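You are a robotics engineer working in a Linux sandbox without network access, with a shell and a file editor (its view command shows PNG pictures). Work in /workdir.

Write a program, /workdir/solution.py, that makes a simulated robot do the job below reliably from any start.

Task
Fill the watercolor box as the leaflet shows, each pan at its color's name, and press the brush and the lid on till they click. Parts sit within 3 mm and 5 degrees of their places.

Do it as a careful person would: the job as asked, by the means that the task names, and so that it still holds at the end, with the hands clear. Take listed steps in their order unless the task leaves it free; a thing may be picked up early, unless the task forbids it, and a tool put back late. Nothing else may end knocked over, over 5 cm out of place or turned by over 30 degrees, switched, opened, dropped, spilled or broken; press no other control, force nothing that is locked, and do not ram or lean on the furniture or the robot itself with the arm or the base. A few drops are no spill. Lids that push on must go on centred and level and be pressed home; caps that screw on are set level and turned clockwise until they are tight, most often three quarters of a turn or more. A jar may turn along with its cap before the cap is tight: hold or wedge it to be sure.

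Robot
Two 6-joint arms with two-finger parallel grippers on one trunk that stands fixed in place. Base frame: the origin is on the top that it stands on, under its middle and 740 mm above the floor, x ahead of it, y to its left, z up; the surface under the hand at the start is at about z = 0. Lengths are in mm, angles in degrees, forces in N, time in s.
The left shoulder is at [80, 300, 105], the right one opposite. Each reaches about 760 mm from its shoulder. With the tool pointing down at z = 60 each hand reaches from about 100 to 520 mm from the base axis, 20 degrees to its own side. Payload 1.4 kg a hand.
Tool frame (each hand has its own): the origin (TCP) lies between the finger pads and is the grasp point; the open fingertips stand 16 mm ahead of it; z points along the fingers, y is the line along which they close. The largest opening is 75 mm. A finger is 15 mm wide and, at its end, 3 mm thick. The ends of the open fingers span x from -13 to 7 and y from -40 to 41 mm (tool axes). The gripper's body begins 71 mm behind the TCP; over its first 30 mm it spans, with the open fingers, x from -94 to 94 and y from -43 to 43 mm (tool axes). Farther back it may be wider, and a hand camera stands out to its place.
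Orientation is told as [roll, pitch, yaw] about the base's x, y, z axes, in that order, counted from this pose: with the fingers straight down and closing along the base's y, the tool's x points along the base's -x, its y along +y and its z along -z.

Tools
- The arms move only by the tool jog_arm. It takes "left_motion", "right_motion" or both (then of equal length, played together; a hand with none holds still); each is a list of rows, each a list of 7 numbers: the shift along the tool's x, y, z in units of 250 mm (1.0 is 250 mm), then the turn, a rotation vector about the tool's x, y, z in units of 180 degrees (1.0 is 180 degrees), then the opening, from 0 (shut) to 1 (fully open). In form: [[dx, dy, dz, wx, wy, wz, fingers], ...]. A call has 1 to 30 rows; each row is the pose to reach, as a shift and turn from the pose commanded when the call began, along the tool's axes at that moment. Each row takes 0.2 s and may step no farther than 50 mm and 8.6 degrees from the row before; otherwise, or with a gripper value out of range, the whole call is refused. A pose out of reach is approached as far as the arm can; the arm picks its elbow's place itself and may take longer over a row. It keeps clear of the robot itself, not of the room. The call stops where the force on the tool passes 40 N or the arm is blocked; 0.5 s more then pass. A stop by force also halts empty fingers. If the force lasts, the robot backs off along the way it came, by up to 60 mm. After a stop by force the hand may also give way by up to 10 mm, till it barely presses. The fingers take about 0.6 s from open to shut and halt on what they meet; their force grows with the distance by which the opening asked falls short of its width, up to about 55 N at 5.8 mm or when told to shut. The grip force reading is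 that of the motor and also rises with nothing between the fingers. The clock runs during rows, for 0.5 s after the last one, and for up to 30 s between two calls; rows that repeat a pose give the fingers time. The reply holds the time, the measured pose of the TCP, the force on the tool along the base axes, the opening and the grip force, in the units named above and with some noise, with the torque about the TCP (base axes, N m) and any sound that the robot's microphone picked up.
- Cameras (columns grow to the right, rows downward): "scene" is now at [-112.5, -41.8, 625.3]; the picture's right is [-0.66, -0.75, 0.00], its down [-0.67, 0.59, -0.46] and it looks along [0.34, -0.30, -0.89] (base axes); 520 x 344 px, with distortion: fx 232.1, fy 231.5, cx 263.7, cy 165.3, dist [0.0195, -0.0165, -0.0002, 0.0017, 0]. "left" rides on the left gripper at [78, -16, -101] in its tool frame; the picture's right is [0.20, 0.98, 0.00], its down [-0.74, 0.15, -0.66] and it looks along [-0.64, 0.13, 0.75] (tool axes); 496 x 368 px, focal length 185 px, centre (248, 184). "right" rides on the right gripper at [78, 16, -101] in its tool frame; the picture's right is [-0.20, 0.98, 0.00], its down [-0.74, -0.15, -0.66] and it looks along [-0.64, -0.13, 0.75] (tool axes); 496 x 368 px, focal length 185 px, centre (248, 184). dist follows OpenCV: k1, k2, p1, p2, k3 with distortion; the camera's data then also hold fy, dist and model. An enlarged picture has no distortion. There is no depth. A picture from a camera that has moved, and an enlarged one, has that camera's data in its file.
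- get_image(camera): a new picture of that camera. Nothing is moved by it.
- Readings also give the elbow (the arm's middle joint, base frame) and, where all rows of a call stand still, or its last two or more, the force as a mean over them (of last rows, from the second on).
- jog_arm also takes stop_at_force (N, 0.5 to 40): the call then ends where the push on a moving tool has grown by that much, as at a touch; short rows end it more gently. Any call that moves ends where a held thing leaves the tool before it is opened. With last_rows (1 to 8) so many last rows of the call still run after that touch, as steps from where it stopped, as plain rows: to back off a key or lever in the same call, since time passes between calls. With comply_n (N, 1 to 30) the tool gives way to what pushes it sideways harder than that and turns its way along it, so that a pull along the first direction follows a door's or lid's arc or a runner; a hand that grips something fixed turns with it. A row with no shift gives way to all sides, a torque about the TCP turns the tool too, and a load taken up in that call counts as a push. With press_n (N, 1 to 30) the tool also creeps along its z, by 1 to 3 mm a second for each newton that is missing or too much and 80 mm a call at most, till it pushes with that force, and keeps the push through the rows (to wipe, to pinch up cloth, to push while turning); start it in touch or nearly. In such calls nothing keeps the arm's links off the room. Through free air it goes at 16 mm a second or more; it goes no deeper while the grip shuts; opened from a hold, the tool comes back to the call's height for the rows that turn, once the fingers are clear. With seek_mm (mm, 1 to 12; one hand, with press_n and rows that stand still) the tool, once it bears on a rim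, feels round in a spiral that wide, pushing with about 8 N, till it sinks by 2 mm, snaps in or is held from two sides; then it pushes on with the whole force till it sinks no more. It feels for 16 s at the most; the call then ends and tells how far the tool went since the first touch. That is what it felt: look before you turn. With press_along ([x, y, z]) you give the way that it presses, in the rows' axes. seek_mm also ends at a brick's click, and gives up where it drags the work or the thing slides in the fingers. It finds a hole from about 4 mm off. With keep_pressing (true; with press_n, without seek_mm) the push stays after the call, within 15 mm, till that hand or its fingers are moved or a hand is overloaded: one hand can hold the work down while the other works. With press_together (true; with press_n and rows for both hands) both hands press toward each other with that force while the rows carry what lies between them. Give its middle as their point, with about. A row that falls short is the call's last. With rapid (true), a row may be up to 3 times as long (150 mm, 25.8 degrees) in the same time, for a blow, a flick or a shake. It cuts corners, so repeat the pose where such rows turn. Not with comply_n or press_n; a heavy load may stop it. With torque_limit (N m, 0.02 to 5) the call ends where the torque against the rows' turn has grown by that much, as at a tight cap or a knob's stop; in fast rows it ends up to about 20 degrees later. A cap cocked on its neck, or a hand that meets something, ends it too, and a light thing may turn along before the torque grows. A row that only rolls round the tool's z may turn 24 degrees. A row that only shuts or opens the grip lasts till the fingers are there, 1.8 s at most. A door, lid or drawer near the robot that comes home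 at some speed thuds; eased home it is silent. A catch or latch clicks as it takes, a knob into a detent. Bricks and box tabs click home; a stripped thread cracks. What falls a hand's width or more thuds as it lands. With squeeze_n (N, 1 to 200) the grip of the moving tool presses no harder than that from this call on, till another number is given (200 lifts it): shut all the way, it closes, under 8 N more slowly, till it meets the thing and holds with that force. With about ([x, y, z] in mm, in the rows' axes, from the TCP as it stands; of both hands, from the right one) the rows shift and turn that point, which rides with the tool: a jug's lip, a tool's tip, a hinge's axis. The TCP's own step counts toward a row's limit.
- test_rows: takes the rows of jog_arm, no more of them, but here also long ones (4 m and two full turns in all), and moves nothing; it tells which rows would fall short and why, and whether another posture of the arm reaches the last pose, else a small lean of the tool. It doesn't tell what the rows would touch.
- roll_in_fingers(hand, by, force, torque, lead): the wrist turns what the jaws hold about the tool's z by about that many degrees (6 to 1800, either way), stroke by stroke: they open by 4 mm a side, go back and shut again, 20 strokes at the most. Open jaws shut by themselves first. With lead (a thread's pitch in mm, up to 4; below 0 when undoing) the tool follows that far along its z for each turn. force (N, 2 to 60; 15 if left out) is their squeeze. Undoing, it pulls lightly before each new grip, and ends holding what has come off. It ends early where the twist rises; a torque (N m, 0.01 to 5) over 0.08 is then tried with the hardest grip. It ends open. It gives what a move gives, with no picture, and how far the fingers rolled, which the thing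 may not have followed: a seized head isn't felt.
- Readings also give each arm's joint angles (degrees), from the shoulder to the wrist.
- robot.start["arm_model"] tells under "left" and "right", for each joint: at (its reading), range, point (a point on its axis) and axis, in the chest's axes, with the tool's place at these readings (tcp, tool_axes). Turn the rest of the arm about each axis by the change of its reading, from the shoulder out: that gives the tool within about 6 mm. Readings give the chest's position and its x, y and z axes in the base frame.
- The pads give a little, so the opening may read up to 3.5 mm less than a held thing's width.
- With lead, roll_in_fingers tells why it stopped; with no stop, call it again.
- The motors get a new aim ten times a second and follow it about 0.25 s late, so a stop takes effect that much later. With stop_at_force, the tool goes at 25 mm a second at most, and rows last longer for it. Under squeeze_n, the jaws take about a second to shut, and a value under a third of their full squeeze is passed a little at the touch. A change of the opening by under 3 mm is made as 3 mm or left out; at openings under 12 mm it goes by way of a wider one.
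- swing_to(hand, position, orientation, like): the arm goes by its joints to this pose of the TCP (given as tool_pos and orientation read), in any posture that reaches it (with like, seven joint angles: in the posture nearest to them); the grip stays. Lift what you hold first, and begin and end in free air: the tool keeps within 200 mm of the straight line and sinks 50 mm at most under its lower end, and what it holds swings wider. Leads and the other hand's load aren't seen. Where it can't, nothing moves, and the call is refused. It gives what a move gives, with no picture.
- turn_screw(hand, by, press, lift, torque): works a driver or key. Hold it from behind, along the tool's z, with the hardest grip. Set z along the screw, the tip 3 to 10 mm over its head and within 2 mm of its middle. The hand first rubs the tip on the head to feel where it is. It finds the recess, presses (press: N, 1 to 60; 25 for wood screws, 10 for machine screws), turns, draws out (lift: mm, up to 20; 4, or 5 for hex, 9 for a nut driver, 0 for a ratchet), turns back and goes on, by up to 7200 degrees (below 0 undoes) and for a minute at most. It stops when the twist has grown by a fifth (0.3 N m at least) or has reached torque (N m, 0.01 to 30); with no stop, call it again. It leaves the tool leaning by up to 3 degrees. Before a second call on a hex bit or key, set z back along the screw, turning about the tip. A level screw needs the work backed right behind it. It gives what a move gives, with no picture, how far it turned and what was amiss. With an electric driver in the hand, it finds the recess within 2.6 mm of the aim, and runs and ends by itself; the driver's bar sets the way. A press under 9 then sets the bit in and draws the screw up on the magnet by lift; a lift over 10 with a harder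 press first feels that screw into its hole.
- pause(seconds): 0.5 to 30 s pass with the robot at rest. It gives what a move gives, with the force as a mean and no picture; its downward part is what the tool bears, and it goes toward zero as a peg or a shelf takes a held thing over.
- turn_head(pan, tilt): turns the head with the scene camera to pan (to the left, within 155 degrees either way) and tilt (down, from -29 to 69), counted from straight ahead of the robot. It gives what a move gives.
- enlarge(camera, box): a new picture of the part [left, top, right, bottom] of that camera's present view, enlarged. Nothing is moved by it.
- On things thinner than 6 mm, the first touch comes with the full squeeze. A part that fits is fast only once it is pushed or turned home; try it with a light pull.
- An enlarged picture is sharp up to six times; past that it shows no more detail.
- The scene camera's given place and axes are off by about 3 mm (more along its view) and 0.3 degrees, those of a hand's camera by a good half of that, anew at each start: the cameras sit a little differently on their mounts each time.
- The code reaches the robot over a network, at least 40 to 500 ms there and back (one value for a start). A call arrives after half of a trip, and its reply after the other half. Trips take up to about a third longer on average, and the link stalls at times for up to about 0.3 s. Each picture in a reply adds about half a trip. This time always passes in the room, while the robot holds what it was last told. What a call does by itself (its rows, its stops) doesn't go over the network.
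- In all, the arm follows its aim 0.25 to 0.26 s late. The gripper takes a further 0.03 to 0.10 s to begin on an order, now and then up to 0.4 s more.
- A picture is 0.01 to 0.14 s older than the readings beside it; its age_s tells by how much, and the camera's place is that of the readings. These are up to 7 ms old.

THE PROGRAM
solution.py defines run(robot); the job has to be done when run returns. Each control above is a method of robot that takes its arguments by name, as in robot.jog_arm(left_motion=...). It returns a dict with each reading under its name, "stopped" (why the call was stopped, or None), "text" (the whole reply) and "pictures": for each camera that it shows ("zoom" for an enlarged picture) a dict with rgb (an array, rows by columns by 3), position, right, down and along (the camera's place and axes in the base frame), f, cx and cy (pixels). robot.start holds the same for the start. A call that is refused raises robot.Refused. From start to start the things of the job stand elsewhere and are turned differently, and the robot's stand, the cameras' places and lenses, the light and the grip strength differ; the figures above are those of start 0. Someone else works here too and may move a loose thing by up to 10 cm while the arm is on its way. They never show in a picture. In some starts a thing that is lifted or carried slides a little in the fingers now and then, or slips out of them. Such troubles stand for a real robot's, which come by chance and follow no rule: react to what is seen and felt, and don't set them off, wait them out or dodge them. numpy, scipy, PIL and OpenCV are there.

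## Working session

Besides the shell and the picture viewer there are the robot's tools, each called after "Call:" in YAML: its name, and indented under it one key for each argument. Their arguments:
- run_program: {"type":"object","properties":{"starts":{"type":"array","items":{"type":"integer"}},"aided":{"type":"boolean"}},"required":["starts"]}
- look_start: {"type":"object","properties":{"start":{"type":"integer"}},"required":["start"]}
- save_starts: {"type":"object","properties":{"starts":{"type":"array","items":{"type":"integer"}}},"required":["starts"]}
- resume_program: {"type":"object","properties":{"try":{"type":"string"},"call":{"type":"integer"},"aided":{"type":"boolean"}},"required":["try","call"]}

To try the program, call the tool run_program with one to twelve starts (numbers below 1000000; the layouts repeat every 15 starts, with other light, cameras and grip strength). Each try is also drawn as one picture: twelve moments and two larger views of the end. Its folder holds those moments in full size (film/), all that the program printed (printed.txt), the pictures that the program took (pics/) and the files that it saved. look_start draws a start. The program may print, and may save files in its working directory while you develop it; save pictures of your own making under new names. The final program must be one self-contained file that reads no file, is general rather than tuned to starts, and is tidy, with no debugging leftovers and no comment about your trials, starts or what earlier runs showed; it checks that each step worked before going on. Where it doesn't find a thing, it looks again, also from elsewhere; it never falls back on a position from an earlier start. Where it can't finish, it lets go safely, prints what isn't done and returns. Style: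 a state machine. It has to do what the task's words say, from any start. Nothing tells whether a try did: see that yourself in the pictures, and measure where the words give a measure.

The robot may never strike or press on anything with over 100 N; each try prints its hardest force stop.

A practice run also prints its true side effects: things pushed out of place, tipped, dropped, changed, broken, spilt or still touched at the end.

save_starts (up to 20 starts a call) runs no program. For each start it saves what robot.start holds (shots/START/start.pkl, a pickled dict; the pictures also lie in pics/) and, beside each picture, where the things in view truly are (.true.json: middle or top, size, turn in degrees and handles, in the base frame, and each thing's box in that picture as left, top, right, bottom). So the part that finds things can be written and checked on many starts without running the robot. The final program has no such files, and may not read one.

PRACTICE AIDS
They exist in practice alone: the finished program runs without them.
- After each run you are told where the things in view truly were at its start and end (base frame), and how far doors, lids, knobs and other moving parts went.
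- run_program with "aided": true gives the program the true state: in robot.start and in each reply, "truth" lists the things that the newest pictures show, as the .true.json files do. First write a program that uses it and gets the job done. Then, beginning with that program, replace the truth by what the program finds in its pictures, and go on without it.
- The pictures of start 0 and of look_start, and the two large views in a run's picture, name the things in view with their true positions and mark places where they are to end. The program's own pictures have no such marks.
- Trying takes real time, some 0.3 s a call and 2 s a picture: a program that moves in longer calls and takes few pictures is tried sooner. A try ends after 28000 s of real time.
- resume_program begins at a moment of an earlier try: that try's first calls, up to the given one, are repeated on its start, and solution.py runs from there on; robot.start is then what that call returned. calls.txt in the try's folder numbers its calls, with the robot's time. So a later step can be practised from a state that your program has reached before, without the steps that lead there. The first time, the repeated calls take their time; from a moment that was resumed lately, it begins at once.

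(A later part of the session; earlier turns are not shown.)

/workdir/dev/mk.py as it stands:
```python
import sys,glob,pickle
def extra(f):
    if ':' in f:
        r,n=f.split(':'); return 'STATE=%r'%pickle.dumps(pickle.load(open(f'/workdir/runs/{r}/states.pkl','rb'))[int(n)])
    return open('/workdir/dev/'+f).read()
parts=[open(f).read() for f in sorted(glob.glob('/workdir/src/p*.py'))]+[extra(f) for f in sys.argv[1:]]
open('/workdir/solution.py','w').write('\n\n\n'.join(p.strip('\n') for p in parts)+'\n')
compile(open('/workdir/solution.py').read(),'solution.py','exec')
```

```bash
cd /workdir; wc -l src/*.py; cat src/p9_job.py
```

```text
   195 src/p1_geometry.py
   115 src/p2_pictures.py
   169 src/p3_things.py
   261 src/p4_outlines.py
   206 src/p4b_finding.py
   224 src/p5_arm.py
   186 src/p6_planner.py
   385 src/p7_bench.py
   182 src/p8_plans.py
   458 src/p9_job.py
  2381 total
# ---------------------------------------------------------------------------------------------
# The job
# ---------------------------------------------------------------------------------------------

class Job:
    """The state machine. Each state is a method that returns the next one, or None at the end."""

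    TRIES = 8  # troubles with one part before it is given up
    STROKES = 14  # of the fingertips on a lid that lies too far off
    STEPS = 450  # states before the whole job is given up

    def __init__(self, robot):
        self.bench = Bench(Listener(robot))
        self.part = self.plan = self.arm = None  # what is being worked on, how and by which arm
        self.frame = None  # the tray's pose as the working arm's camera last saw it
        self.strokes = 0
        self.shoved = False  # the leaflet has been pushed back
        self.postponed = set()  # parts that no hand gets at until something else has been moved

    def run(self):
        state = self.survey
        for _ in range(self.STEPS):
            try:
                state = state()
            except (Trouble, ValueError, self.bench.robot.Refused) as trouble:
                print(f"{self.part.name if self.part else 'survey'}: {trouble}")
                state = self.recover
            if state is None:
                break
        self.finish()

    # States: finding and planning

    def survey(self):
        """Look at the bench, once before the arms move and once when they are out of the way."""
        bench, things = self.bench, [self.bench.tray, *self.bench.parts]
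        for _ in range(2):
            picture = bench.overview()
            bench.find_leaflet()
            for thing in things:
                thing.lost = True
            bench.search(*picture)
            for arm in bench.arms:
                arm.find_fingertips()
                bench.park(arm)
        for thing in things:
            thing.lost = thing.pose is None
        if any(thing.lost for thing in things):
            bench.find(*things)
        return self.choose

    def choose(self):
        latched = self.bench.latched()
        for part in latched[self.bench.robot.catches:]:
            part.done = False  # its catch was heard to let go
        left = [part for part in self.bench.parts if not part.done]
        self.part = next((part for part in left
                          if part.tries < self.TRIES and part not in self.postponed), None)
        if self.part is None or self.part.kind == "lid" and len(left) > 1:
            return None
        propped = self.bench.leaflet.pose[2, 3] > 15  # its foot lies on something
        if self.part.pose is None and not self.shoved and (propped or self.part.tries > 3):
            return self.shove
        return self.find if self.part.lost or self.bench.tray.lost else self.prepare

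    def find(self):
        if not self.bench.find(self.bench.tray, self.part):
            self.part.missed.clear()
            self.part.tries += 2
            raise Trouble("it, or the tray, is nowhere to be seen")
        return self.prepare

    def prepare(self):
        """Choose the hand and the grip. A tray that lies awkwardly is drawn nearer first.

        If the lid will need the tray's place, that is done before the brush is in the way.
        """
        bench, tray, lid = self.bench, self.bench.tray, self.bench.parts[-1]
        self.plan = plan_to_seat(bench, self.part, self.arm)
        if (self.plan is None and self.part is lid and self.strokes < self.STROKES
                and plan_to_pull(bench, lid) is not None):
            return self.drag
        awkward = self.plan is None or self.part is not lid and stretch_to(tray.pose) > 400
        if self.part.kind == "brush" and lid.pose is not None:
            awkward |= stretch_to(lid.pose) > 570
        if awkward and tray.tries + tray.moves < 7:
            drawing = plan_to_draw_in(bench, self.arm)
            if drawing is not None:
                self.part, self.plan = tray, drawing
        if self.plan is None:
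            self.postponed.add(self.part)
            close_by = gaps(self.part.middle, 0, blocks_of("leaflet", bench.leaflet.pose)) < 35
            return self.shove if close_by and not self.shoved else self.choose
        self.arm, taught = self.plan.arm, self.plan.arm.taught
        bench.take(self.arm)
        return self.reach if taught else self.choose

    # States: taking a thing

    def reach(self):
        """Bring the open hand over the thing and measure where that lies."""
        bench, arm, part, plan = self.bench, self.arm, self.part, self.plan
        planned = part.pose
        tool = planned @ plan.twin @ plan.grip.tool
        lookout = approach(tool, part.kind)[0]
        part.barred.append((arm.hand, tool))  # should there be no way, or nothing show from there
        if not bench.go(arm, [arm.posture_for(lookout)], plan.grip.width + 14):
            raise Trouble("there is no free way to it")
        if np.linalg.norm((arm.pose - lookout)[:3, 3]) > 10:
            arm.slide(lookout, step=7)
        arm.find_fingertips()
        self.check_place(arm)
        part.barred.pop()
        off = motion_of(inverse(planned) @ part.pose)
        return self.grasp if np.linalg.norm(off[:3]) < 7 and abs(off[5]) < 10 else self.choose

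    def grasp(self):
        arm, part, plan = self.arm, self.part, self.plan
        tool = part.pose @ plan.twin @ plan.grip.tool
        if arm.arrive(approach(tool, part.kind)[1], 2.5) > 5 or arm.arrive(tool, 1.7) > 4:
            part.barred.append((arm.hand, tool))
            raise Trouble("the fingers did not get down beside it")
        arm.set_fingers(0, squeeze_n=40 if part.kind in POCKETS else 55)
        arm.load, arm.held = part, inverse(plan.grip.tool)
        self.check_hold()
        if part.kind == "tray":
            return self.draw_in
        self.bench.see_load(arm, plan)
        arm.slide(*approach(arm.pose, part.kind)[::-1])
        self.check_hold()
        return self.carry

    def carry(self):
        bench, arm, part = self.bench, self.arm, self.part
        self.frame = bench.tray.pose
        if not bench.go(arm, [arm.posture_for(approach(self.tool_at(np.eye(4)), part.kind)[0])]):
            raise Trouble("there is no free way to carry it")
        self.measure(learn=True)
        if self.plan.spot is not None and not bench.see_bare(arm, self.plan.spot):
            raise Trouble("something lies where it was to be set down")
        arm.slide(approach(self.tool_at(np.eye(4)), part.kind)[1])
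        if self.plan.spot is not None:
            return self.set_down
        return {"brush": self.clip, "lid": self.close}.get(part.kind, self.insert)

    def set_down(self):
        self.arm.slide(self.tool_at(shift(z=-1.5)), step=6)
        self.let_go()
        self.part.moves += 1
        self.bench.put(self.part, self.plan.spot)
        self.bench.see(self.arm, self.part)
        return self.choose

    # States: seating a part

    def insert(self):
        """Lower a part into its pocket; if it rests on the rim, dip it in by a corner."""
        arm, part = self.arm, self.part
        way = np.array([shift(z=z) for z in np.linspace(DECK - FLOOR + 2.5, -2, 5)])
        for attempt in range(5):
            if attempt:
                arm.slide(shift(z=7) @ arm.pose)
                ways = [corner_first(part.kind, heading) for heading in (45, 135, 225, 315)]
                room, balls = self.bench.room(arm, part), hand_balls(arm.hand, round(arm.width + 1))
                ways.sort(key=lambda way: -room.left_at(
                    arm.posture_for(self.tool_at(way[::3])), balls).min())
                way = ways[(attempt - 1) % 2]
            self.align(way[0])
            arm.trace(self.tool_at(way))
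            if sits(part.kind, nudge(self.measure())):
                return self.release
        raise Trouble("it does not go into its pocket")

    def clip(self):
        """Lower the brush into its clips and press it till it clicks."""
        for along in (0, 0, 1, -1):
            self.align(shift(along, 0, 14))
            self.arm.slide(self.tool_at(shift(along, 0, 2)), step=2.5)
            if self.measure()[2] < 4.5:
                for force in (12, 18):
                    self.press(self.tool_at(shift(along, 0, -0.5)), force)
                if not self.clicked() and self.measure()[2] < 3.5:
                    return self.tamp
            if self.clicked() or self.lift(8):
                return self.release
        raise Trouble("it does not go down into its clips")

    def tamp(self):
        """Leave the brush lying in its clips, and press on its back with the shut fingertips."""
        bench, arm, part, plan = self.bench, self.arm, self.part, self.plan
        self.let_go()
        part.pose = bench.tray.pose @ part.seat
        arm.set_fingers(0)
        tool = plan.goal_twin @ shift(z=BRUSH_RADIUS) @ DOWN @ shift(z=-FINGER_REACH)
        for force in (12, 18, 24):
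            for _ in range(2):
                arm.arrive(shift(z=6) @ self.frame @ part.seat @ tool, 0.8)
                self.frame = self.tray_frame()
            arm.slide(self.frame @ part.seat @ tool, step=2.5)
            self.press(self.frame @ part.seat @ tool, force)
            part.done = self.clicked()
            if part.done:
                self.back_off()
                return self.choose
        raise Trouble("it does not click into its clips")

    def close(self):
        """Set the lid on the tray and press it home."""
        arm = self.arm
        for attempt in range(4):
            self.align(shift(z=22))
            self.align(shift(z=10))
            arm.slide(self.tool_at(shift(z=2)), step=2.5)
            self.press(self.tool_at(np.eye(4)), 22)
            if not self.clicked():
                arm.play([arm.read_pose] * 3, press_n=20, seek_mm=4 + attempt,
                         press_along=(-arm.pose[2, :3]).tolist())
            if self.clicked() or self.lift(15):
                return self.release
        raise Trouble("it does not click shut")

    def release(self):
        self.let_go()
        self.part.pose = self.bench.tray.pose @ self.part.seat
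        self.part.done = self.part.kind in LATCHED
        return self.choose if self.part.done else self.check

    def check(self):
        """Look whether the part sits in its pocket; in doubt, also from elsewhere."""
        bench, arm, part = self.bench, self.arm, self.part
        for rolls in (None, (40, -40, 0)):
            if rolls is not None:
                bench.go(arm, vantages(bench.room(arm), part.middle, 70, rolls), OPENING)
            fit = bench.see_seated(arm, part)
            if fit is not None and fit.share > 0.55 and sits(part.kind, fit.pose):
                part.done = True
                return self.choose
        if fit is None:
            part.done = bench.tray.lost = True
            raise Trouble("the tray does not show")
        part.pose, part.lost = part.pose @ fit.pose, fit.share <= 0.55
        raise Trouble("it does not sit in its place")

    # States: bringing things within reach

    def shove(self):
        """Push the leaflet back a little, since the part may lie under its edge."""
        bench, stroke = self.bench, plan_to_shove(self.bench)
        self.shoved = True
        if stroke is None:
            return self.choose
        self.point_at(stroke)
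        arm, pushed = stroke.arm, shift(*stroke.way) @ stroke.tool
        arm.arrive(stroke.tool, 3)
        arm.slide(pushed, step=4)
        bench.leaflet.pose = shift(*stroke.way / 2) @ levelled(bench.leaflet.pose)
        arm.slide(shift(z=15) @ stroke.tool)
        bench.park(arm)
        bench.overview()
        bench.leaflet_merit = 0.3
        bench.find_leaflet()
        self.postponed.clear()
        return self.choose

    def draw_in(self):
        """Slide the tray, which is held by an end stop, toward the robot."""
        arm, tray = self.arm, self.bench.tray
        tray.moves, tray.lost = tray.moves + 1, True
        arm.slide(shift(*(self.plan.spot - tray.pose)[:3, 3]) @ arm.pose, step=8)
        self.bench.put(tray, levelled(arm.load_pose))
        self.let_go()
        self.bench.tray_is_rough = True
        self.check_place(arm)
        return self.choose

    def drag(self):
        """Pull the lid nearer with the shut fingertips, after a look from where they start."""
        bench, lid = self.bench, self.part
        for looked in (False, True):
            stroke = plan_to_pull(bench, lid)
            if stroke is None:
                raise Trouble("no hand gets at it")
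            arm = stroke.arm
            self.point_at(stroke)
            if not looked:
                arm.rest()
                bench.see(arm, lid) or bench.see(arm, lid, 35)
        arm.arrive(shift(z=12) @ stroke.tool, 3)
        self.strokes += 1
        lid.lost, lid.missed = True, []
        lid.barred.append((arm.hand, stroke.tool))  # should the lid stay where it is
        arm.play(stroke.rows())
        self.back_off()
        return self.choose

    # States: troubles

    def recover(self):
        """Get the hands free. What is still held is taken elsewhere."""
        arm, part = self.arm, self.part
        if part is None:
            return None
        part.tries += 1
        if part.tries > 2 * self.TRIES:
            return None
        if arm is not None and arm.load is not None:
            if self.clicked():
                return self.release
            if self.holding() and part.kind != "tray":
                return self.reroute
            return self.retrieve
        self.back_off()
        return self.choose

    def retrieve(self):
        """Look for a thing that has left the fingers, first right under them."""
        bench, arm, part = self.bench, self.arm, self.part
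        fallen = levelled(arm.load_pose)
        part.lost, arm.load = True, None
        arm.set_fingers(arm.width + 8)
        self.back_off()
        if part.kind in POCKETS:
            part.pose = shift(z=DECK * (gaps(fallen[:3, 3], 0, bench.deck()) < 1)) @ fallen
            bench.see_astray(arm, part)
        return self.choose

    def reroute(self):
        """Choose a new goal for the held part: its seat if the tray was moved, else the table."""
        bench, arm, part = self.bench, self.arm, self.part
        self.back_off()
        spots = [None] if bench.tray.lost and bench.find(bench.tray) else []
        room, balls = bench.room(arm, part), hand_balls(arm.hand, round(arm.width + 5))
        places = resting_places(bench, part, [arm])
        if self.plan.spot is not None:
            places.sort(key=lambda place: apart(place, self.plan.spot) < 30)
        for spot in spots + places + [shift(z=4) @ place for place in places]:
            goal = bench.tray.pose @ part.seat if spot is None else spot
            tools = goal @ twins(part.kind) @ inverse(arm.held)
            costs = room.cost_of(np.array([tools, *approach(tools, part.kind)]), balls, 0.3)
            if costs.min() < np.inf:
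                self.plan.spot, self.plan.goal_twin = spot, twins(part.kind)[costs.argmin()]
                return self.carry
        return None

    def finish(self):
        """Let go of anything that is still held, get the hands clear and tell what is not done."""
        arm = self.arm
        try:
            if arm is not None and arm.load is not None:
                down = shift(z=-arm.load_pose[2, 3]) @ arm.read_pose
                arm.play(between(arm.read_pose, down, 5), stop_at_force=15)
                self.let_go()
            self.bench.park(*self.bench.arms)
        except (Trouble, ValueError, self.bench.robot.Refused) as trouble:
            print(f"the hands could not be parked: {trouble}")
        left = [part.name for part in self.bench.parts if not part.done]
        print("Not done: " + ", ".join(left) if left else "The box is filled and closed.")

    # What the states share

    def holding(self):
        return abs(self.arm.width + 1 - self.plan.grip.width) < 4

    def check_hold(self):
        if not self.holding():
            raise Trouble("the fingers do not hold it")

    def check_place(self, arm):
        """Measure the thing from where the hand is; if it is gone, look around for it."""
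        bench, part = self.bench, self.part
        if not (bench.see(arm, part) or bench.see(arm, part, 35) or bench.see_astray(arm, part)):
            part.lost = True
            if part is not bench.tray:
                part.missed.append(part.pose)
                bench.search(*bench.hand_picture(arm))
            raise Trouble("it is not where it was")

    def point_at(self, stroke):
        """Bring the shut fingers over the start of a stroke."""
        self.arm = arm = stroke.arm
        self.bench.take(arm)
        arm.set_fingers(0)
        if not self.bench.go(arm, [arm.posture_for(stroke.hover)]):
            self.part.barred.append((arm.hand, stroke.tool))
            raise Trouble("there is no free way for the fingertips")

    def tool_at(self, offset):
        """The tool's pose that puts the part at this offset from its goal."""
        goal = self.frame @ self.part.seat if self.plan.spot is None else self.plan.spot
        return goal @ offset @ self.plan.goal_twin @ inverse(self.arm.held)

    def tray_frame(self, learn=False):
        frame = self.bench.see_tray(self.arm, learn)
        if frame is None:
            self.bench.tray.lost = True
            raise Trouble("the tray does not show")
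        return frame

    def measure(self, learn=False, load=True):
        """Look at the tray and at the held part; gives the part's offset from its goal."""
        bench, arm, seating = self.bench, self.arm, self.plan.spot is None
        self.check_hold()
        if seating:
            self.frame = self.tray_frame(learn)
        if load and not bench.see_load(arm, self.plan) and seating and self.part.kind == "pan":
            raise Trouble("it does not show in the fingers")
        twin = self.plan.goal_twin
        return motion_of(twin @ inverse(self.tool_at(np.eye(4)) @ arm.held)
                         @ arm.load_pose @ inverse(twin))

    def align(self, offset):
        """Bring the part to this offset from its goal, look by look."""
        for look in range(4):
            self.arm.slide(self.tool_at(offset))
            off = self.measure(load=look == 0) - motion_of(offset)
            if abs(off[:2]).max() < 0.35 and abs(off[2]) < 2 and abs(off[5]) < 0.45:
                break

    def clicked(self):
        """Whether a catch has taken the part that is being worked on."""
        return (self.part.kind in LATCHED
                and self.bench.robot.catches > len(self.bench.latched()))

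    def press(self, tool, force):
        """Unless the part has clicked, push down with the tool at this pose and ease off.

        A slight push is kept up, since a catch lets go again at a slight pull.
        """
        if not self.clicked():
            pushes = force * np.r_[np.linspace(0, 1, 9), 1, 1, 0.6, 0.3, 0.1]
            self.arm.play(self.arm.bearing([tool] * len(pushes), np.outer(pushes, (0, 0, -1))))

    def lift(self, height):
        """Lift the part for another try. Should it click only now, set it back and tell so."""
        down = self.arm.pose
        self.arm.slide(shift(z=height) @ down)
        if self.clicked():
            self.arm.slide(down)
        return self.clicked()

    def let_go(self):
        arm, tight = self.arm, self.plan.spot is None and self.part.kind != "lid"
        arm.set_fingers(arm.width + (5 if tight else 12))
        arm.load = None
        self.postponed.clear()
        arm.slide(*approach(arm.pose, self.part.kind)[::-1])

    def back_off(self):
        """Lift each hand that is down among the things."""
        for arm in self.bench.arms:
            low = 75 - (arm.pose if arm.load is None else arm.load_pose @ shift(z=20))[2, 3]
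            if low > 0:
                up = shift(z=min(low, 25)) @ arm.read_pose
                arm.play(between(arm.read_pose, up, 10) + between(up, up @ shift(z=-20), 10))


def run(robot):
    Job(robot).run()
```

```bash
cd /workdir; cat runs/044_start50/log.txt | cut -c1-220 | tail -80
```

```text
  13   225 CHOOSE  left
  13   225 PREPARE purple left
  13   225   plan left cost 13.7 w 36 lean 10 tip [0.  0.  8.3] spot None 
  13   225 REACH purple left
  14   230   go left True [ 44. -23. 139.  69.  -6.  32.]
  15   230   see True 1.00/1.00/2 (107,388,0.0|10) (109,383,0.0|10) true [109.0, 385.0, 7.0] yaw -170.0 tilt 0 z [0.0, 14.0]
  15   230 GRASP purple left
  21   236 !! purple: the fingers did not get down beside it
  21   236 RECOVER purple left
  22   238 CHOOSE purple left
  22   238 PREPARE purple left
  22   238   plan left cost 25.2 w 36 lean 20 tip [5.5 0.  9.2] spot None ASKEW
  22   238 REACH purple left
  23   243   go left True [ 42.  -7. 132.  72.  -4.  31.]
  24   243   see True 1.00/1.00/2 (109,383,0.0|10) (108,383,0.4|10) true [109.0, 385.0, 7.0] yaw -170.0 tilt 0 z [0.0, 14.0]
  24   243 GRASP purple left
  28   247   load True 0.93/0.92/1 [-0.5 -0.3  4.   0.7  0.8 -1.2] w 35.5
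  29   249 CARRY purple left
  31   255   go left True [-84.  15. 106.  63. -17.  70.]
  32   255   tray 0.90/0.62/1 [-0.2 -1.   0.5 -0.3  0.1  0.1]
  33   255   load True 0.99/0.90/1 [-0.6 -0.2  4.   0.9  1.  -1.5] w 35.5
  33   255   offset [ 7.  -0.2 38.2  0.5 -0.3  0.1] F [-0.1, 2.2, -1.1] [ 7.7  1.2 34.8]
  34   257 INSERT purple left
  36   258   tray 0.90/0.57/1 [ 0.  -1.1  0.5 -0.2  0.2  0.2]
  37   258   load True 0.98/0.90/1 [-0.6 -0.2  4.   0.9  1.  -1.5] w 35.5
  37   258   offset [-1.3 -2.3  8.1 -0.5 -0.   0. ] F [-0.3, 0.3, 0.8] [-0.7 -0.8  5.8]
  39   259   tray 0.91/0.56/1 [ 1.1 -0.9  0.7 -0.2  0.2 -0.1]
  39   259   offset [-1.4 -0.2  7.   0.   0.1  0.2] F [0.5, 2.1, 0.0] [-1.3  0.5  4.8]
  41   260   tray 0.90/0.57/1 [ 1.3 -1.2  0.8 -0.2  0.2 -0.1]
  41   260   offset [-0.   0.8  7.7  0.2  0.1  0.2] F [-0.5, -0.6, -0.6] [0.4 2.  4.8]
  43   262   tray 0.91/0.57/1 [ 1.2 -0.7  0.8 -0.1  0.2 -0.1]
  43   262   offset [ 0.2 -0.4  8.1  0.1  0.1 -0.1] F [1.4, -2.9, -0.3] [1.  0.7 5.8]
  45   264   tray 0.91/0.56/1 [-0.3 -0.9 -0.4 -0.   0.1  0.2]
  46   264   load True 0.93/0.90/1 [-0.6 -0.2  4.1  0.9  1.  -1.4] w 35.5
  46   264   offset [-0.4 -0.   4.3  0.   0.6 -0.4] F [-2.7, 1.4, 7.4] [0.  1.1 1.8]
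  49   267   tray 0.86/0.56/1 [-0.3 -0.8  0.6  0.1  0.2  0.2]
  50   267   load True 0.97/0.90/1 [-0.5 -0.2  3.9  0.9  0.8 -1.4] w 35.5
  50   267   offset [ 2.8  1.5  9.5  5.2 -8.6  0. ] F [0.1, -3.6, -0.7] [2.6 2.2 3.8]
  52   268   tray 0.85/0.57/1 [-0.6 -0.7  0.7  0.1  0.2  0.2]
  52   268   offset [ 1.9  1.5 10.9  5.7 -8.6  0.1] F [0.5, -0.9, -1.7] [1.3 1.6 4.8]
  54   269   tray 0.84/0.57/1 [ 0.7 -0.6  0.7  0.1  0.3 -0. ]
  54   269   offset [ 0.8  2.3 12.2  5.9 -8.3  0.3] F [0.7, 1.4, 0.3] [0.4 2.  6.8]
  56   270   tray 0.85/0.57/1 [ 0.8 -0.6  0.8  0.1  0.3 -0.1]
  56   270   offset [ 2.   2.2 11.4  5.5 -8.3 -0.1] F [-0.6, -2.1, -1.4] [1.7 2.6 5.8]
  58   274   tray 0.90/0.55/1 [-0.3 -0.9 -0.1 -0.2  0.2  0.2]
  59   274   load True 1.00/0.91/1 [-0.6 -0.2  3.9  0.9  1.  -1.5] w 35.5
  59   274   offset [-0.9 -1.   4.4  0.2  0.8 -0.3] F [-2.5, 1.9, 8.0] [-0.3  0.1  1.8]
  62   277   tray 0.91/0.59/1 [-0.4 -1.8  0.7 -0.4  0.1  0.1]
  63   277   load True 1.00/0.90/1 [-0.6 -0.2  4.   0.9  1.  -1.4] w 35.5
  63   277   offset [ 2.2 -2.6 10.9 -4.8 -8.7  0.2] F [-0.6, 3.9, -0.7] [ 1.5 -0.6  7.8]
  65   279   tray 0.91/0.58/1 [-0.3 -1.6  0.6 -0.6  0.1  0.1]
  65   279   offset [ 2.2 -1.7 11.1 -5.8 -8.5  0.1] F [-0.1, 3.8, -0.8] [1.9 0.3 7.8]
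  67   280   tray 0.90/0.60/1 [ 0.6 -1.3  0.9 -0.5  0.1 -0.1]
  67   280   offset [ 1.  -3.1 11.5 -5.9 -8.2  0.2] F [0.9, -4.2, -1.1] [ 1.1 -1.5  7.8]
  69   281   tray 0.90/0.59/1 [ 0.5 -1.3  0.7 -0.4  0.1 -0. ]
  69   281   offset [ 1.3 -2.  11.3 -5.5 -8.3  0.1] F [0.1, -2.2, -0.3] [ 0.6 -0.2  7.8]
  71   285   tray 0.91/0.56/1 [-0.2 -0.9 -0.3 -0.2  0.1  0.2]
  72   285   load True 0.95/0.94/1 [-0.9 -0.   4.2  0.9  3.4 -1.6] w 35.5
  72   285   offset [-0.9 -0.1  4.8 -0.1  3.3 -0.4] F [-2.9, -0.6, 8.0] [0.  1.1 1.8]
  75   288   tray 0.84/0.56/1 [-0.4 -0.8  0.9  0.1  0.3  0.2]
  76   288   load True 1.00/0.94/1 [-0.9 -0.1  4.2  0.9  3.4 -1.6] w 35.5
  76   288   offset [ 2.6  0.7 11.1  5.  -9.  -0.3] F [0.3, -3.9, 1.1] [2.3 1.3 5.8]
  78   289   tray 0.82/0.56/1 [-0.  -0.7  1.   0.   0.3  0.1]
  78   289   offset [ 1.8  1.7 10.7  5.6 -8.7  0.1] F [0.8, -2.2, 0.6] [1.3 1.6 5.8]
  80   293   tray 0.90/0.55/1 [-0.3 -0.9 -0.3 -0.1  0.2  0.3]
  81   293   load True 1.00/0.89/1 [-0.9  0.1  3.5  0.8  3.5 -1.4] w 35.1
  81   293   offset [-0.7 -0.7  3.3  0.1  0.6  0.2] F [-3.9, 1.3, 8.4] [-0.3  0.1  1.8]
  81   293 RELEASE purple left
  83   297 CHECK purple left
  84   297   tray 0.91/0.68/1 [ 0.9 -1.1  0.6 -0.2  0.1 -0.2]
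  85   297   seated 1.00 [-0.4 -0.1  0.1  0.7 -0.2  0.1] [-0.3  0.1 -0.2] true [210.0, 30.0, 15.0] yaw 22.0 tilt 0 z [8.0, 22.0]
  85   297 CHOOSE purple left
```

```bash
cd /workdir/dev; python3 mk.py log.py; python3 lint.py | grep -v "unused local"; cd ..; cp -r src src_045; cat src/p7_bench.py
```

```text
undefined STATE run
undefined SETUP run
unused sys
long 2399 183 KEY={'vial':'amber vial','cup':'steel water cup','
long 2400 115 LOG=open('log.txt','w',buffering=1); DATA=[]; ST={
long 2408 125 for c in ('left','right','scene'): r=robot.get_ima
long 2412 103 ST['t']=r.get('t',ST['t']); ST.update({h:r[h+'_ft_
long 2424 117 if t: return flat(t['centre'][0],t['centre'][1],t[
long 2426 111 t=true(name); return f"true {t['centre']} yaw {t['
long 2428 127 return motion_of(inverse(tp('tray')@p.seat)@tp(p.n
long 2437 158 STATES='survey choose find prepare reach grasp car
long 2442 138 f=max(FITS,key=lambda f:f.share) if FITS else None
long 2445 109 wrapm(Job,n,before=lambda s,n=n:log(n.upper(),s.pa
long 2446 200 def after_look(s,v,b,*a,**k): ST['view']=v; DATA.a
long 2448 129 wrapm(Arm,'find_fingertips',lambda s,r,b:FITS and 
long 2449 130 wrapm(Bench,'overview',lambda s,r,b:DATA.append((S
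long 2450 151 wrapm(Bench,'find_leaflet',lambda s,r,b:log('  lea
long 2451 218 wrapm(Bench,'search',lambda s,r,b,*a:log('  search
long 2452 152 wrapm(Bench,'see_tray',lambda s,r,b,*a,**k:log('  
long 2453 130 wrapm(Bench,'see',lambda s,r,b,arm,t,*a:log('  see
long 2454 122 wrapm(Bench,'see_load',lambda s,r,b,arm,p:log('  l
long 2455 118 wrapm(Bench,'see_seated',lambda s,r,b,arm,p:r and 
long 2461 191 if p: log('  plan',p.arm.hand,'cost %.1f'%p.cost,'
long 2468 206 if t: log('  stroke',f.__name__,t.way,f'{t.arm.han
long 2484 156 pickle.dump(DATA,open('data.pkl','wb')); pickle.du
long 2485 159 wrapm(Bench,'take',lambda s,r,b,arm:b or log('  ta
long 2490 187 SAVED[ST['n']]=copy.deepcopy(dict(arms=[{k:v for k
long 2491 154 bench={k:v for k,v in vars(b).items() if k in('lea
long 2499 158 wrapm(Bench,'fit_astray',lambda s,r,b,arm,p,g:len(
# ---------------------------------------------------------------------------------------------
# The bench: what is known of the things on it, and the ways to look at them
# ---------------------------------------------------------------------------------------------

AREA = ((-60, -900), (920, 900))  # the corners of the part of the table that is searched
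ZOOMS = {"brush": 1.5, "lid": 2.0}  # for a close look; smaller parts take more

# Doubts in the pose of a thing
LEVEL = (3, 3, 0.3, 0.3, 0.3, 3)  # that is taken to stand level,
LOOSE = (5, 5, 3, 1, 1, 3)  # that is seen from an arm whose errors are not quite known,
UNTAUGHT = np.array([14, 14, 12, 2.5, 2.5, 3])  # or not known at all,
SHIFTED = np.array([14, 14, 1.5, 0.5, 0.5, 3])  # that may have been pushed along the table,
GRIPPED = np.array([3, 0.4, 2.5, 0.6, 4, 0.6])  # that was just gripped,
HELD = np.array([1, 0.4, 0.8, 0.4, 1.5, 0.4])  # that was seen in the grip.


class Bench:
    def __init__(self, robot):
        self.robot = robot
        self.arms = [Arm(robot, hand) for hand in SIDE]
        self.tray, self.leaflet, self.rest = (Thing(k, k) for k in ("tray", "leaflet", "rest"))
        self.parts = job_parts()
        self.leaflet_merit = -1.0  # how well the leaflet showed when its pose was taken
        self.tray_is_rough = False  # it was found anew, and not yet measured from close by
        self.overviews = []  # the head camera's latest pictures, each with its mask
        self.footholds = [pose[:2, 3] for pose in (np.eye(4), *map(arm_base, SIDE))]

    def blocks(self, *skip):
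        return [block for thing in (self.tray, self.leaflet, self.rest, *self.parts)
                if thing.pose is not None and thing not in skip
                for block in blocks_of(thing.kind, thing.pose)]

    def deck(self):
        return blocks_of("tray", self.tray.pose)[:1]

    def seated(self):
        return [part for part in self.parts if part.done]

    def latched(self):
        return [part for part in self.seated() if part.kind in LATCHED]

    def other(self, arm):
        return self.arms[1 - self.arms.index(arm)]

    def room(self, arm, *skip, other=None):
        """The room that an arm has; other is the posture of the second arm, if not its present."""
        middles, radii = self.other(arm).balls(other)
        return Room(arm, self.blocks(*skip),
                    (np.vstack([middles, POLE_BALLS[:, :3]]), np.r_[radii, POLE_BALLS[:, 3]]))

    def put(self, thing, pose, measured=False):
        """Note a thing's pose; the brush's rest, and what lies in the tray, go along with it."""
        thing.pose, thing.lost = pose, False
        sides = [np.linspace(-h, h, 2 + int(h / 18)) for h in BLOCKS[thing.kind][0][1][:2]]
        self.footholds += list(carry(pose, grid(*sides, (0,)))[:, :2])
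        on_rest = thing.kind == "brush" and abs(pose[2, 3] - BRUSH_AXIS) < 3
        if on_rest and (measured or not thing.tries):
            self.rest.pose = levelled(pose) @ shift(-3)
        for part in self.seated() if thing is self.tray else ():
            part.pose = pose @ part.seat

    # Moving through free air

    def go(self, arm, postures, opening=None):
        """Take an arm to the first of these postures that it can get to; tells whether it did."""
        balls = hand_balls(arm.hand, round(max(arm.width, opening or 0)))
        if arm.load is not None:
            balls = np.vstack([balls, load_balls(arm.load.kind, arm.held)])
        room = self.room(arm, arm.load)
        for margin, posture in itertools.product((20 if arm.looks > 1 else 30, 10), postures[:6]):
            way = room.route(posture, balls, margin)
            if way is not None:
                arm.follow(way, opening)
                return True
        return False

    def park(self, *arms, swing=0.0):
        for arm in arms:
            posture = np.r_[swing * SIDE[arm.hand], PARKED[1:]]
            if abs(arm.joints - posture).max() > 8:
                self.go(arm, [posture])

    def take(self, arm):
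        """Make this the working arm: park the other, and learn its errors from the tray."""
        self.park(self.other(arm))
        if arm.taught:
            return
        tray, known = self.tray, self.tray.pose
        for rolls in ((0, 30, -30), (70, 50, 30), (-70, -50, -30)):
            arm.find_fingertips()
            if self.go(arm, vantages(self.room(arm), tray.middle, 110, rolls), OPENING):
                self.see_tray(arm, learn=True)
        arm.taught = True
        if arm.looks < 3 or np.linalg.norm(arm.errors / ERROR_SPREADS) > 5:
            tray.lost = True
            if not self.find(tray) or apart(tray.pose, known) > 10:
                arm.forget()
                raise Trouble("the tray was moved while an arm learned from it")

    def visit(self, point):
        """Bring a hand's camera over a point; gives that arm, or None if neither gets there."""
        for arm in self.arms[::1 if point[1] > 0 else -1]:
            if vantages(self.room(arm, other=PARKED), point, 150):
                self.take(arm)
                if self.go(arm, vantages(self.room(arm), point, 150), OPENING):
                    return arm
        return None

    # Searching

    def overview(self):
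        """A sharp picture of all that the head camera sees, with its mask."""
        size = np.array(self.robot.start["pictures"]["scene"]["rgb"].shape[1::-1])
        boxes = [[int(edge) for edge in (*corner, *(corner + 0.4 * size))]
                 for corner in grid(*np.outer(size, (0, 0.3, 0.6)))]
        view = View.joined([View.of(self.robot.enlarge(camera="scene", box=box)["pictures"]["zoom"])
                            for box in boxes])
        self.overviews = self.overviews[-2:] + [(view, past_robot(view, self.arms))]
        return self.overviews[-1]

    def find_leaflet(self):
        """Find the leaflet in the newest picture of the head camera."""
        fit = find_leaflet(*self.overviews[-1], (self.balls(*self.arms, margin=10), ()))
        if fit.share * fit.sight > self.leaflet_merit:
            self.leaflet.pose, self.leaflet_merit = fit.pose, fit.share * fit.sight

    def without_leaflet(self, view, free):
        corners = np.vstack([carry(LEAFLET_SHEET, grid((-210, 210), (0, LEAFLET_HEIGHT), (0,))),
                             grid((-210, 210), (190,), (0,))])
        edges = [a + (b - a) * share for a, b in itertools.combinations(corners, 2)
                 for share in np.linspace(0, 1, 12)]
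        seen = carry(inverse(view.camera) @ self.leaflet.pose, edges)
        seen, free = seen[seen[:, 2] > 20], free.copy()
        if len(seen) > 2:
            cv2.fillConvexPoly(free, cv2.convexHull(view.pixels(seen).astype(np.int32)), 0)
        return free

    def search(self, view, free, arm=None):
        """Note where a picture, of the head camera or of this arm's, shows things that are lost."""
        middle, area, spread = (300, 0), AREA, LEVEL
        cover = self.balls(*self.arms, margin=5), ()
        if arm is not None:
            middle = view.on_level(view.show(carry(arm.pose, (0, 0, 100))), 0)[:2]
            area, spread, cover = middle + np.array([[-190], [190]]), LOOSE, self.cover(arm)
        table = ground_colour(view, middle, 240, free)
        maps, free = features(view, table), self.without_leaflet(view, free)
        things = [self.tray, *self.parts]
        for pattern in PATTERNS:
            kind = pattern.kind
            lost = {thing.name: thing for thing in things if thing.kind == kind and thing.lost}
            if not lost or kind == "tray" and arm is not None:
                continue
            reach, twist = 4 if kind == "pan" else 12, 0.7 * pattern.yaws.step * (kind not in ROUND)
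            fits = [settle(view, kind, pose, reach, twist, spread, cover, self.outline(kind))
                    for pose in likely_poses(view, maps, free, pattern, area)]
            for fit in sorted(fits, key=lambda found: -found.share):
                name = paint_of(view, fit.pose, table) if kind == "pan" else kind
                pose = levelled(fit.pose, BRUSH_AXIS * (kind == "brush"))
                known = [blocks_of(t.kind, t.pose)[0] for t in things if not t.lost]
                if (fit.share > pattern.share and fit.sight > 0.5 and name in lost
                        and (kind == "tray" or gaps(pose[:3, 3] + (0, 0, 10), 0, known) > 5)
                        and all(apart(pose, miss) > 15 for miss in lost[name].missed)):
                    self.tray_is_rough |= kind == "tray" and any(a.looks for a in self.arms)
                    self.put(lost.pop(name), pose)
        view.layers.clear()

    def find(self, *things):
        """Look from more and more places until these things are found; tells whether they are."""
        for picture in self.pictures():
            self.search(*picture)
            if not any(thing.lost for thing in things):
                return True
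        return False

    def pictures(self):
        """Pictures with their masks: past the arms, with the hands' cameras, then to the sides."""
        for swing in (0, 60):
            self.park(*self.arms, swing=swing)
            yield self.overview()
        self.park(*self.arms)
        for spot in () if self.tray.lost else self.blind_spots():
            arm = self.visit(spot)
            if arm is not None:
                yield self.hand_picture(arm)
        self.park(*self.arms)
        pan, tilt = (float(angle) for angle in self.robot.start["head pan, tilt"])
        for aside in (35, -35):
            self.robot.turn_head(pan=pan + aside, tilt=tilt)
            picture = self.overview()
            self.robot.turn_head(pan=pan, tilt=tilt)
            yield picture

    def hand_picture(self, arm):
        view = arm.look()
        return view, past_robot(view, self.arms, 5), arm

    def blind_spots(self):
        """Where lost parts last were, and places near the things that the head camera can't see."""
        spots = grid(np.arange(40, 720, 20), np.arange(-760, 761, 20), (12,))
        for view, free in self.overviews:
            pixels = view.show(spots)
            seen = sample(self.without_leaflet(view, free), pixels) * view.holds(pixels)
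            spots = spots[seen == 0]
        spots = spots[cdist(spots[:, :2], self.footholds[:3]).min(1) > 75]
        spots = spots[gaps(spots, 0, blocks_of("leaflet", self.leaflet.pose)) > 15]
        chosen = [part.middle for part in self.parts if part.lost and part.pose is not None]
        while len(spots) and len(chosen) < 8:
            chosen.append(spots[cdist(spots[:, :2], self.footholds[3:]).min(1).argmin()])
            spots = spots[np.linalg.norm(spots - chosen[-1], axis=1) > 130]
        return chosen

    # Places on the table

    def table_spots(self):
        """Places that surely lie on the table: between those at which something stood."""
        spots = grid(np.arange(60, 800, 20), np.arange(-560, 561, 20), (0,))
        planes = ConvexHull(self.footholds).equations
        return spots[(spots[:, :2] @ planes[:, :2].T + planes[:, 2]).max(1) < 0]

    def bare_spots(self, radius):
        """Places round which the table showed bare, or held only things that are now elsewhere."""
        spots = self.table_spots()
        spots = spots[gaps(spots + (0, 0, 2), radius, self.blocks() + ROBOT_FEET) > 0]
        view, free = self.overviews[-1]
        bare = features(view, ground_colour(view, (300, 0), 240, free))["bare"] * free
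        view.layers.clear()
        disc = np.vstack([loop(size * radius, (0, 0, 0), 6)[:, POINT] for size in (0.4, 1, 1.6, 2)])
        points = spots[:, None] + disc
        vacated = KDTree(self.footholds[3:]).query(points[..., :2])[0] < 28
        return spots[np.maximum(sample(bare, view.show(points)), vacated).mean(1) > 0.9]

    def slides(self, thing):
        """The poses to which the tray or the lid can slide on a straight line, nearest first."""
        ways = self.table_spots() - thing.pose[:3, 3] * (1, 1, 0)
        ways = ways[np.argsort(np.linalg.norm(ways, axis=1))]
        rim = carry(thing.pose, loop(2 * BLOCKS[thing.kind][0][1][:2], (0, 0, 2), 15)[:, POINT])
        blocks = self.blocks(thing, *self.seated()) + ROBOT_FEET
        margin = min(20, gaps(rim, 0, blocks).min() - 3)
        for share in np.linspace(1, 0.1, 10):
            ways = ways[gaps(rim + share * ways[:, None], 0, blocks).min(1) > margin]
        return [shift(*way) @ thing.pose for way in ways]

    # Looking from close by

    def outline(self, kind):
        return tray_outline(self.parts) if kind == "tray" else OUTLINES[kind]

    def balls(self, *arms, margin=0.0):
        balls = np.vstack([np.c_[arm.balls()] for arm in arms])
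        return balls[:, :3], balls[:, 3] + margin

    def cover(self, arm, blocks=()):
        """What may hide edges from an arm's camera: its hand, and these blocks."""
        middles, radii = self.balls(arm, margin=1)
        return (middles[20:], radii[20:]), blocks

    def see_tray(self, arm, learn=False):
        """The tray's pose as this arm's camera sees it, or None if it is not in its place."""
        tray, load, outline = self.tray, arm.load, self.outline("tray")
        cover = self.cover(arm, blocks_of(load.kind, arm.load_pose)[load.kind == "lid":]
                           if load is not None else ())
        inside = [block for part in self.seated() for block in opaque(part.kind, part.seat)]
        eye = (inverse(tray.pose) @ arm.pose @ arm.mount)[:3, 3]
        outline = outline[~hidden(eye, outline[:, POINT], None, inside)]
        for _ in range(2):
            view = arm.look()
            fit = fit_outline(view, outline, tray.pose, (4, 4, 2, 0.7, 0.7, 1), 4, cover)
            if fit.share < 0.6 or arm.looks < 3:
                wide = hunt(view, outline, tray.pose, UNTAUGHT if arm.looks < 3 else SHIFTED, cover)
                fit = wide if wide.share > fit.share + 0.08 else fit
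            off = apart(fit.pose, tray.pose)
            if (fit.share > (0.33 if off < 3 else 0.5) and fit.sight > 0.08
                    and (arm.looks < 3 or off < (22 if self.tray_is_rough else 12))):
                break
            arm.rest()
        else:
            return None
        if not learn:
            return fit.pose
        moved = arm.looks >= 3 and (self.tray_is_rough or off > 6)
        doubt = 60 if moved else 1.5
        seen = arm.learn(fit.pose, tray.pose, (doubt, doubt, 0.6, 0.2, 0.2, doubt / 4))
        if moved:
            self.put(tray, levelled(seen))
            self.tray_is_rough = False
        return seen

    def see(self, arm, thing, reach=12.0):
        """Measure a thing that lies under the hand; tells whether it is there."""
        kind, known = thing.kind, thing.pose
        if kind == "tray":
            return self.see_tray(arm, learn=True) is not None
        if kind in POCKETS and (known[2, 3] > 4 or tilt_of(known) > 5):
            return False
        view = arm.look(carry(known, sights(kind)), ZOOMS.get(kind, 2 if reach > 20 else 3))
        guesses, spread = [known], LOOSE
        if kind == "brush":  # it may lie on its rest or on the table, and point either way
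            guesses = [levelled(known, z) @ way for z in {known[2, 3], BRUSH_AXIS, BRUSH_RADIUS}
                       for way in (np.eye(4), flat(-39, 0, 180))]
            spread = (5, 5, 3 if reach > 20 else 0.5, 1, 1.5 if reach > 20 else 0.5, 3)
        fit = best_of(settle(view, kind, guess, reach, 5 * (kind not in ROUND), spread,
                             self.cover(arm)) for guess in guesses)
        seen = fit.pose
        if fit.share < 0.6 or fit.sight < 0.3 or not self.matches(view, thing, seen):
            return False
        if kind != "brush" and known[2, 3] < 4:
            doubt = 4 if arm.looks < 3 or apart(seen, known) < 10 else 100
            seen = arm.learn(seen, levelled(known), np.hypot(
                2 * fit.spread, (doubt, doubt, 0.7, 1.5, 1.5, 100 if kind in ROUND else doubt)))
        height = min((guess[2, 3] for guess in guesses), key=lambda z: abs(z - seen[2, 3]))
        height += (seen[2, 3] - height) * (1 if kind in ("pan", "brush") else 0.5)
        self.put(thing, flat(*seen[:2, 3], yaw_of(known if kind in ROUND else seen), height), True)
        return True

    def matches(self, view, thing, pose):
        """Whether what shows at a pose can be this thing: a pan on the table by its paint."""
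        return (thing.kind != "pan" or gaps(pose[:3, 3], 0, self.deck()) < 10
                or thing.name == paint_of(view, pose, ground_colour(view, pose[:3, 3], 50)))

    def fit_astray(self, arm, part, guess):
        """The fit of a small part near a guess, where it may lie tilted or on top of something."""
        kind, cover = part.kind, self.cover(arm, self.deck())
        view = arm.look(carry(guess, sights(kind)), 2.5)
        fit = fit_outline(view, OUTLINES[kind], guess, (2, 2, 2, 3, 3, 2), 2.5, cover, LAYERS[kind])
        if fit.share < 0.8:
            taken = [other.middle for other in self.parts if other is not part and not other.lost]
            fit = best_of([fit, rummage(view, kind, guess, cover, taken)])
        fit.pose = max(fit.pose @ twins(kind), key=lambda pose: (pose * guess)[:3, :3].sum())
        fit.share *= fit.sight > 0.3 and self.matches(view, part, fit.pose)
        return fit

    def see_astray(self, arm, part):
        """Measure a part that does not stand on the table; tells whether it is there."""
        fit = self.fit_astray(arm, part, part.pose) if part.kind in POCKETS else None
        if fit is None or fit.share < 0.7:
            return False
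        self.put(part, fit.pose)
        return True

    def see_bare(self, arm, spot):
        """Whether nothing shows on the table where the held part is to be set down."""
        view, pose = arm.look(), arm.load_pose
        size = 2 * BLOCKS[arm.load.kind][0][1][:2] + 30
        points = carry(levelled(spot), np.pad(patch(size, (0, 0), 2), ((0, 0), (0, 1))))
        cover = self.cover(arm, blocks_of(arm.load.kind, pose)[arm.load.kind == "lid":])
        points = points[~hidden(view.camera[:3, 3], points, *cover) & view.holds(view.show(points))]
        bare = features(view, ground_colour(view, spot[:3, 3], 80))["bare"]
        points = points[sample(bare, view.show(points)) < 0.3]
        return (cdist(points, points) < 7).sum(1).max(initial=0) < 33

    def see_load(self, arm, plan):
        """Measure how the part lies in the fingers; tells whether it was seen there."""
        kind, grip, first = arm.load.kind, plan.grip, plan.hold is None
        layer, outline, cover = LAYERS[kind], OUTLINES[kind], self.cover(arm, self.deck())
        view = arm.look(carry(arm.load_pose, sights(kind)), ZOOMS.get(kind, 3.5))
        order = [1, 0, 2, 4, 3, 5] if grip.crosswise else list(range(6))
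        hold = Fit(arm.held, 0.9, 1, GRIPPED) if first else plan.hold
        fit = fit_outline(view, outline, arm.pose @ hold.pose, hold.spread[order], 3, cover, layer)
        if fit.share < hold.share - 0.1:  # it may have slid
            slips = grid(np.arange(-14, 14.1, 1.5), (0,), np.arange(-12, 5, 1.5), (0,),
                         np.arange(-24, 25, 4), (0,))[:, order]
            pivot = shift(*carry(grip.tool, (0, 0, 10)))
            poses = arm.pose @ inverse(grip.tool) @ pivot @ nudge(slips) @ inverse(pivot)
            contrasts = outline_contrast(view, outline[::1 + len(outline) // 100], poses, 3, layer)
            slid = best_of(fit_outline(view, outline, pose, GRIPPED[order], 2, cover, layer)
                           for pose in poses[np.argsort(-contrasts)[:3]])
            if slid.share > fit.share + 0.13:
                fit, first = slid, True
        if fit.share < 0.55:
            return False
        arm.held = inverse(arm.pose) @ fit.pose
        if first:
            plan.hold = Fit(arm.held, min(fit.share, 0.9), fit.sight, HELD)
        return True

    def see_seated(self, arm, part):
        """The fit of a part that was let go of in its pocket, as an offset from its seat."""
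        part.done = True
        frame = self.see_tray(arm)
        part.done = False
        if frame is None:
            return None
        fit = self.fit_astray(arm, part, frame @ part.seat)
        fit.pose = inverse(frame @ part.seat) @ fit.pose
        return fit
```

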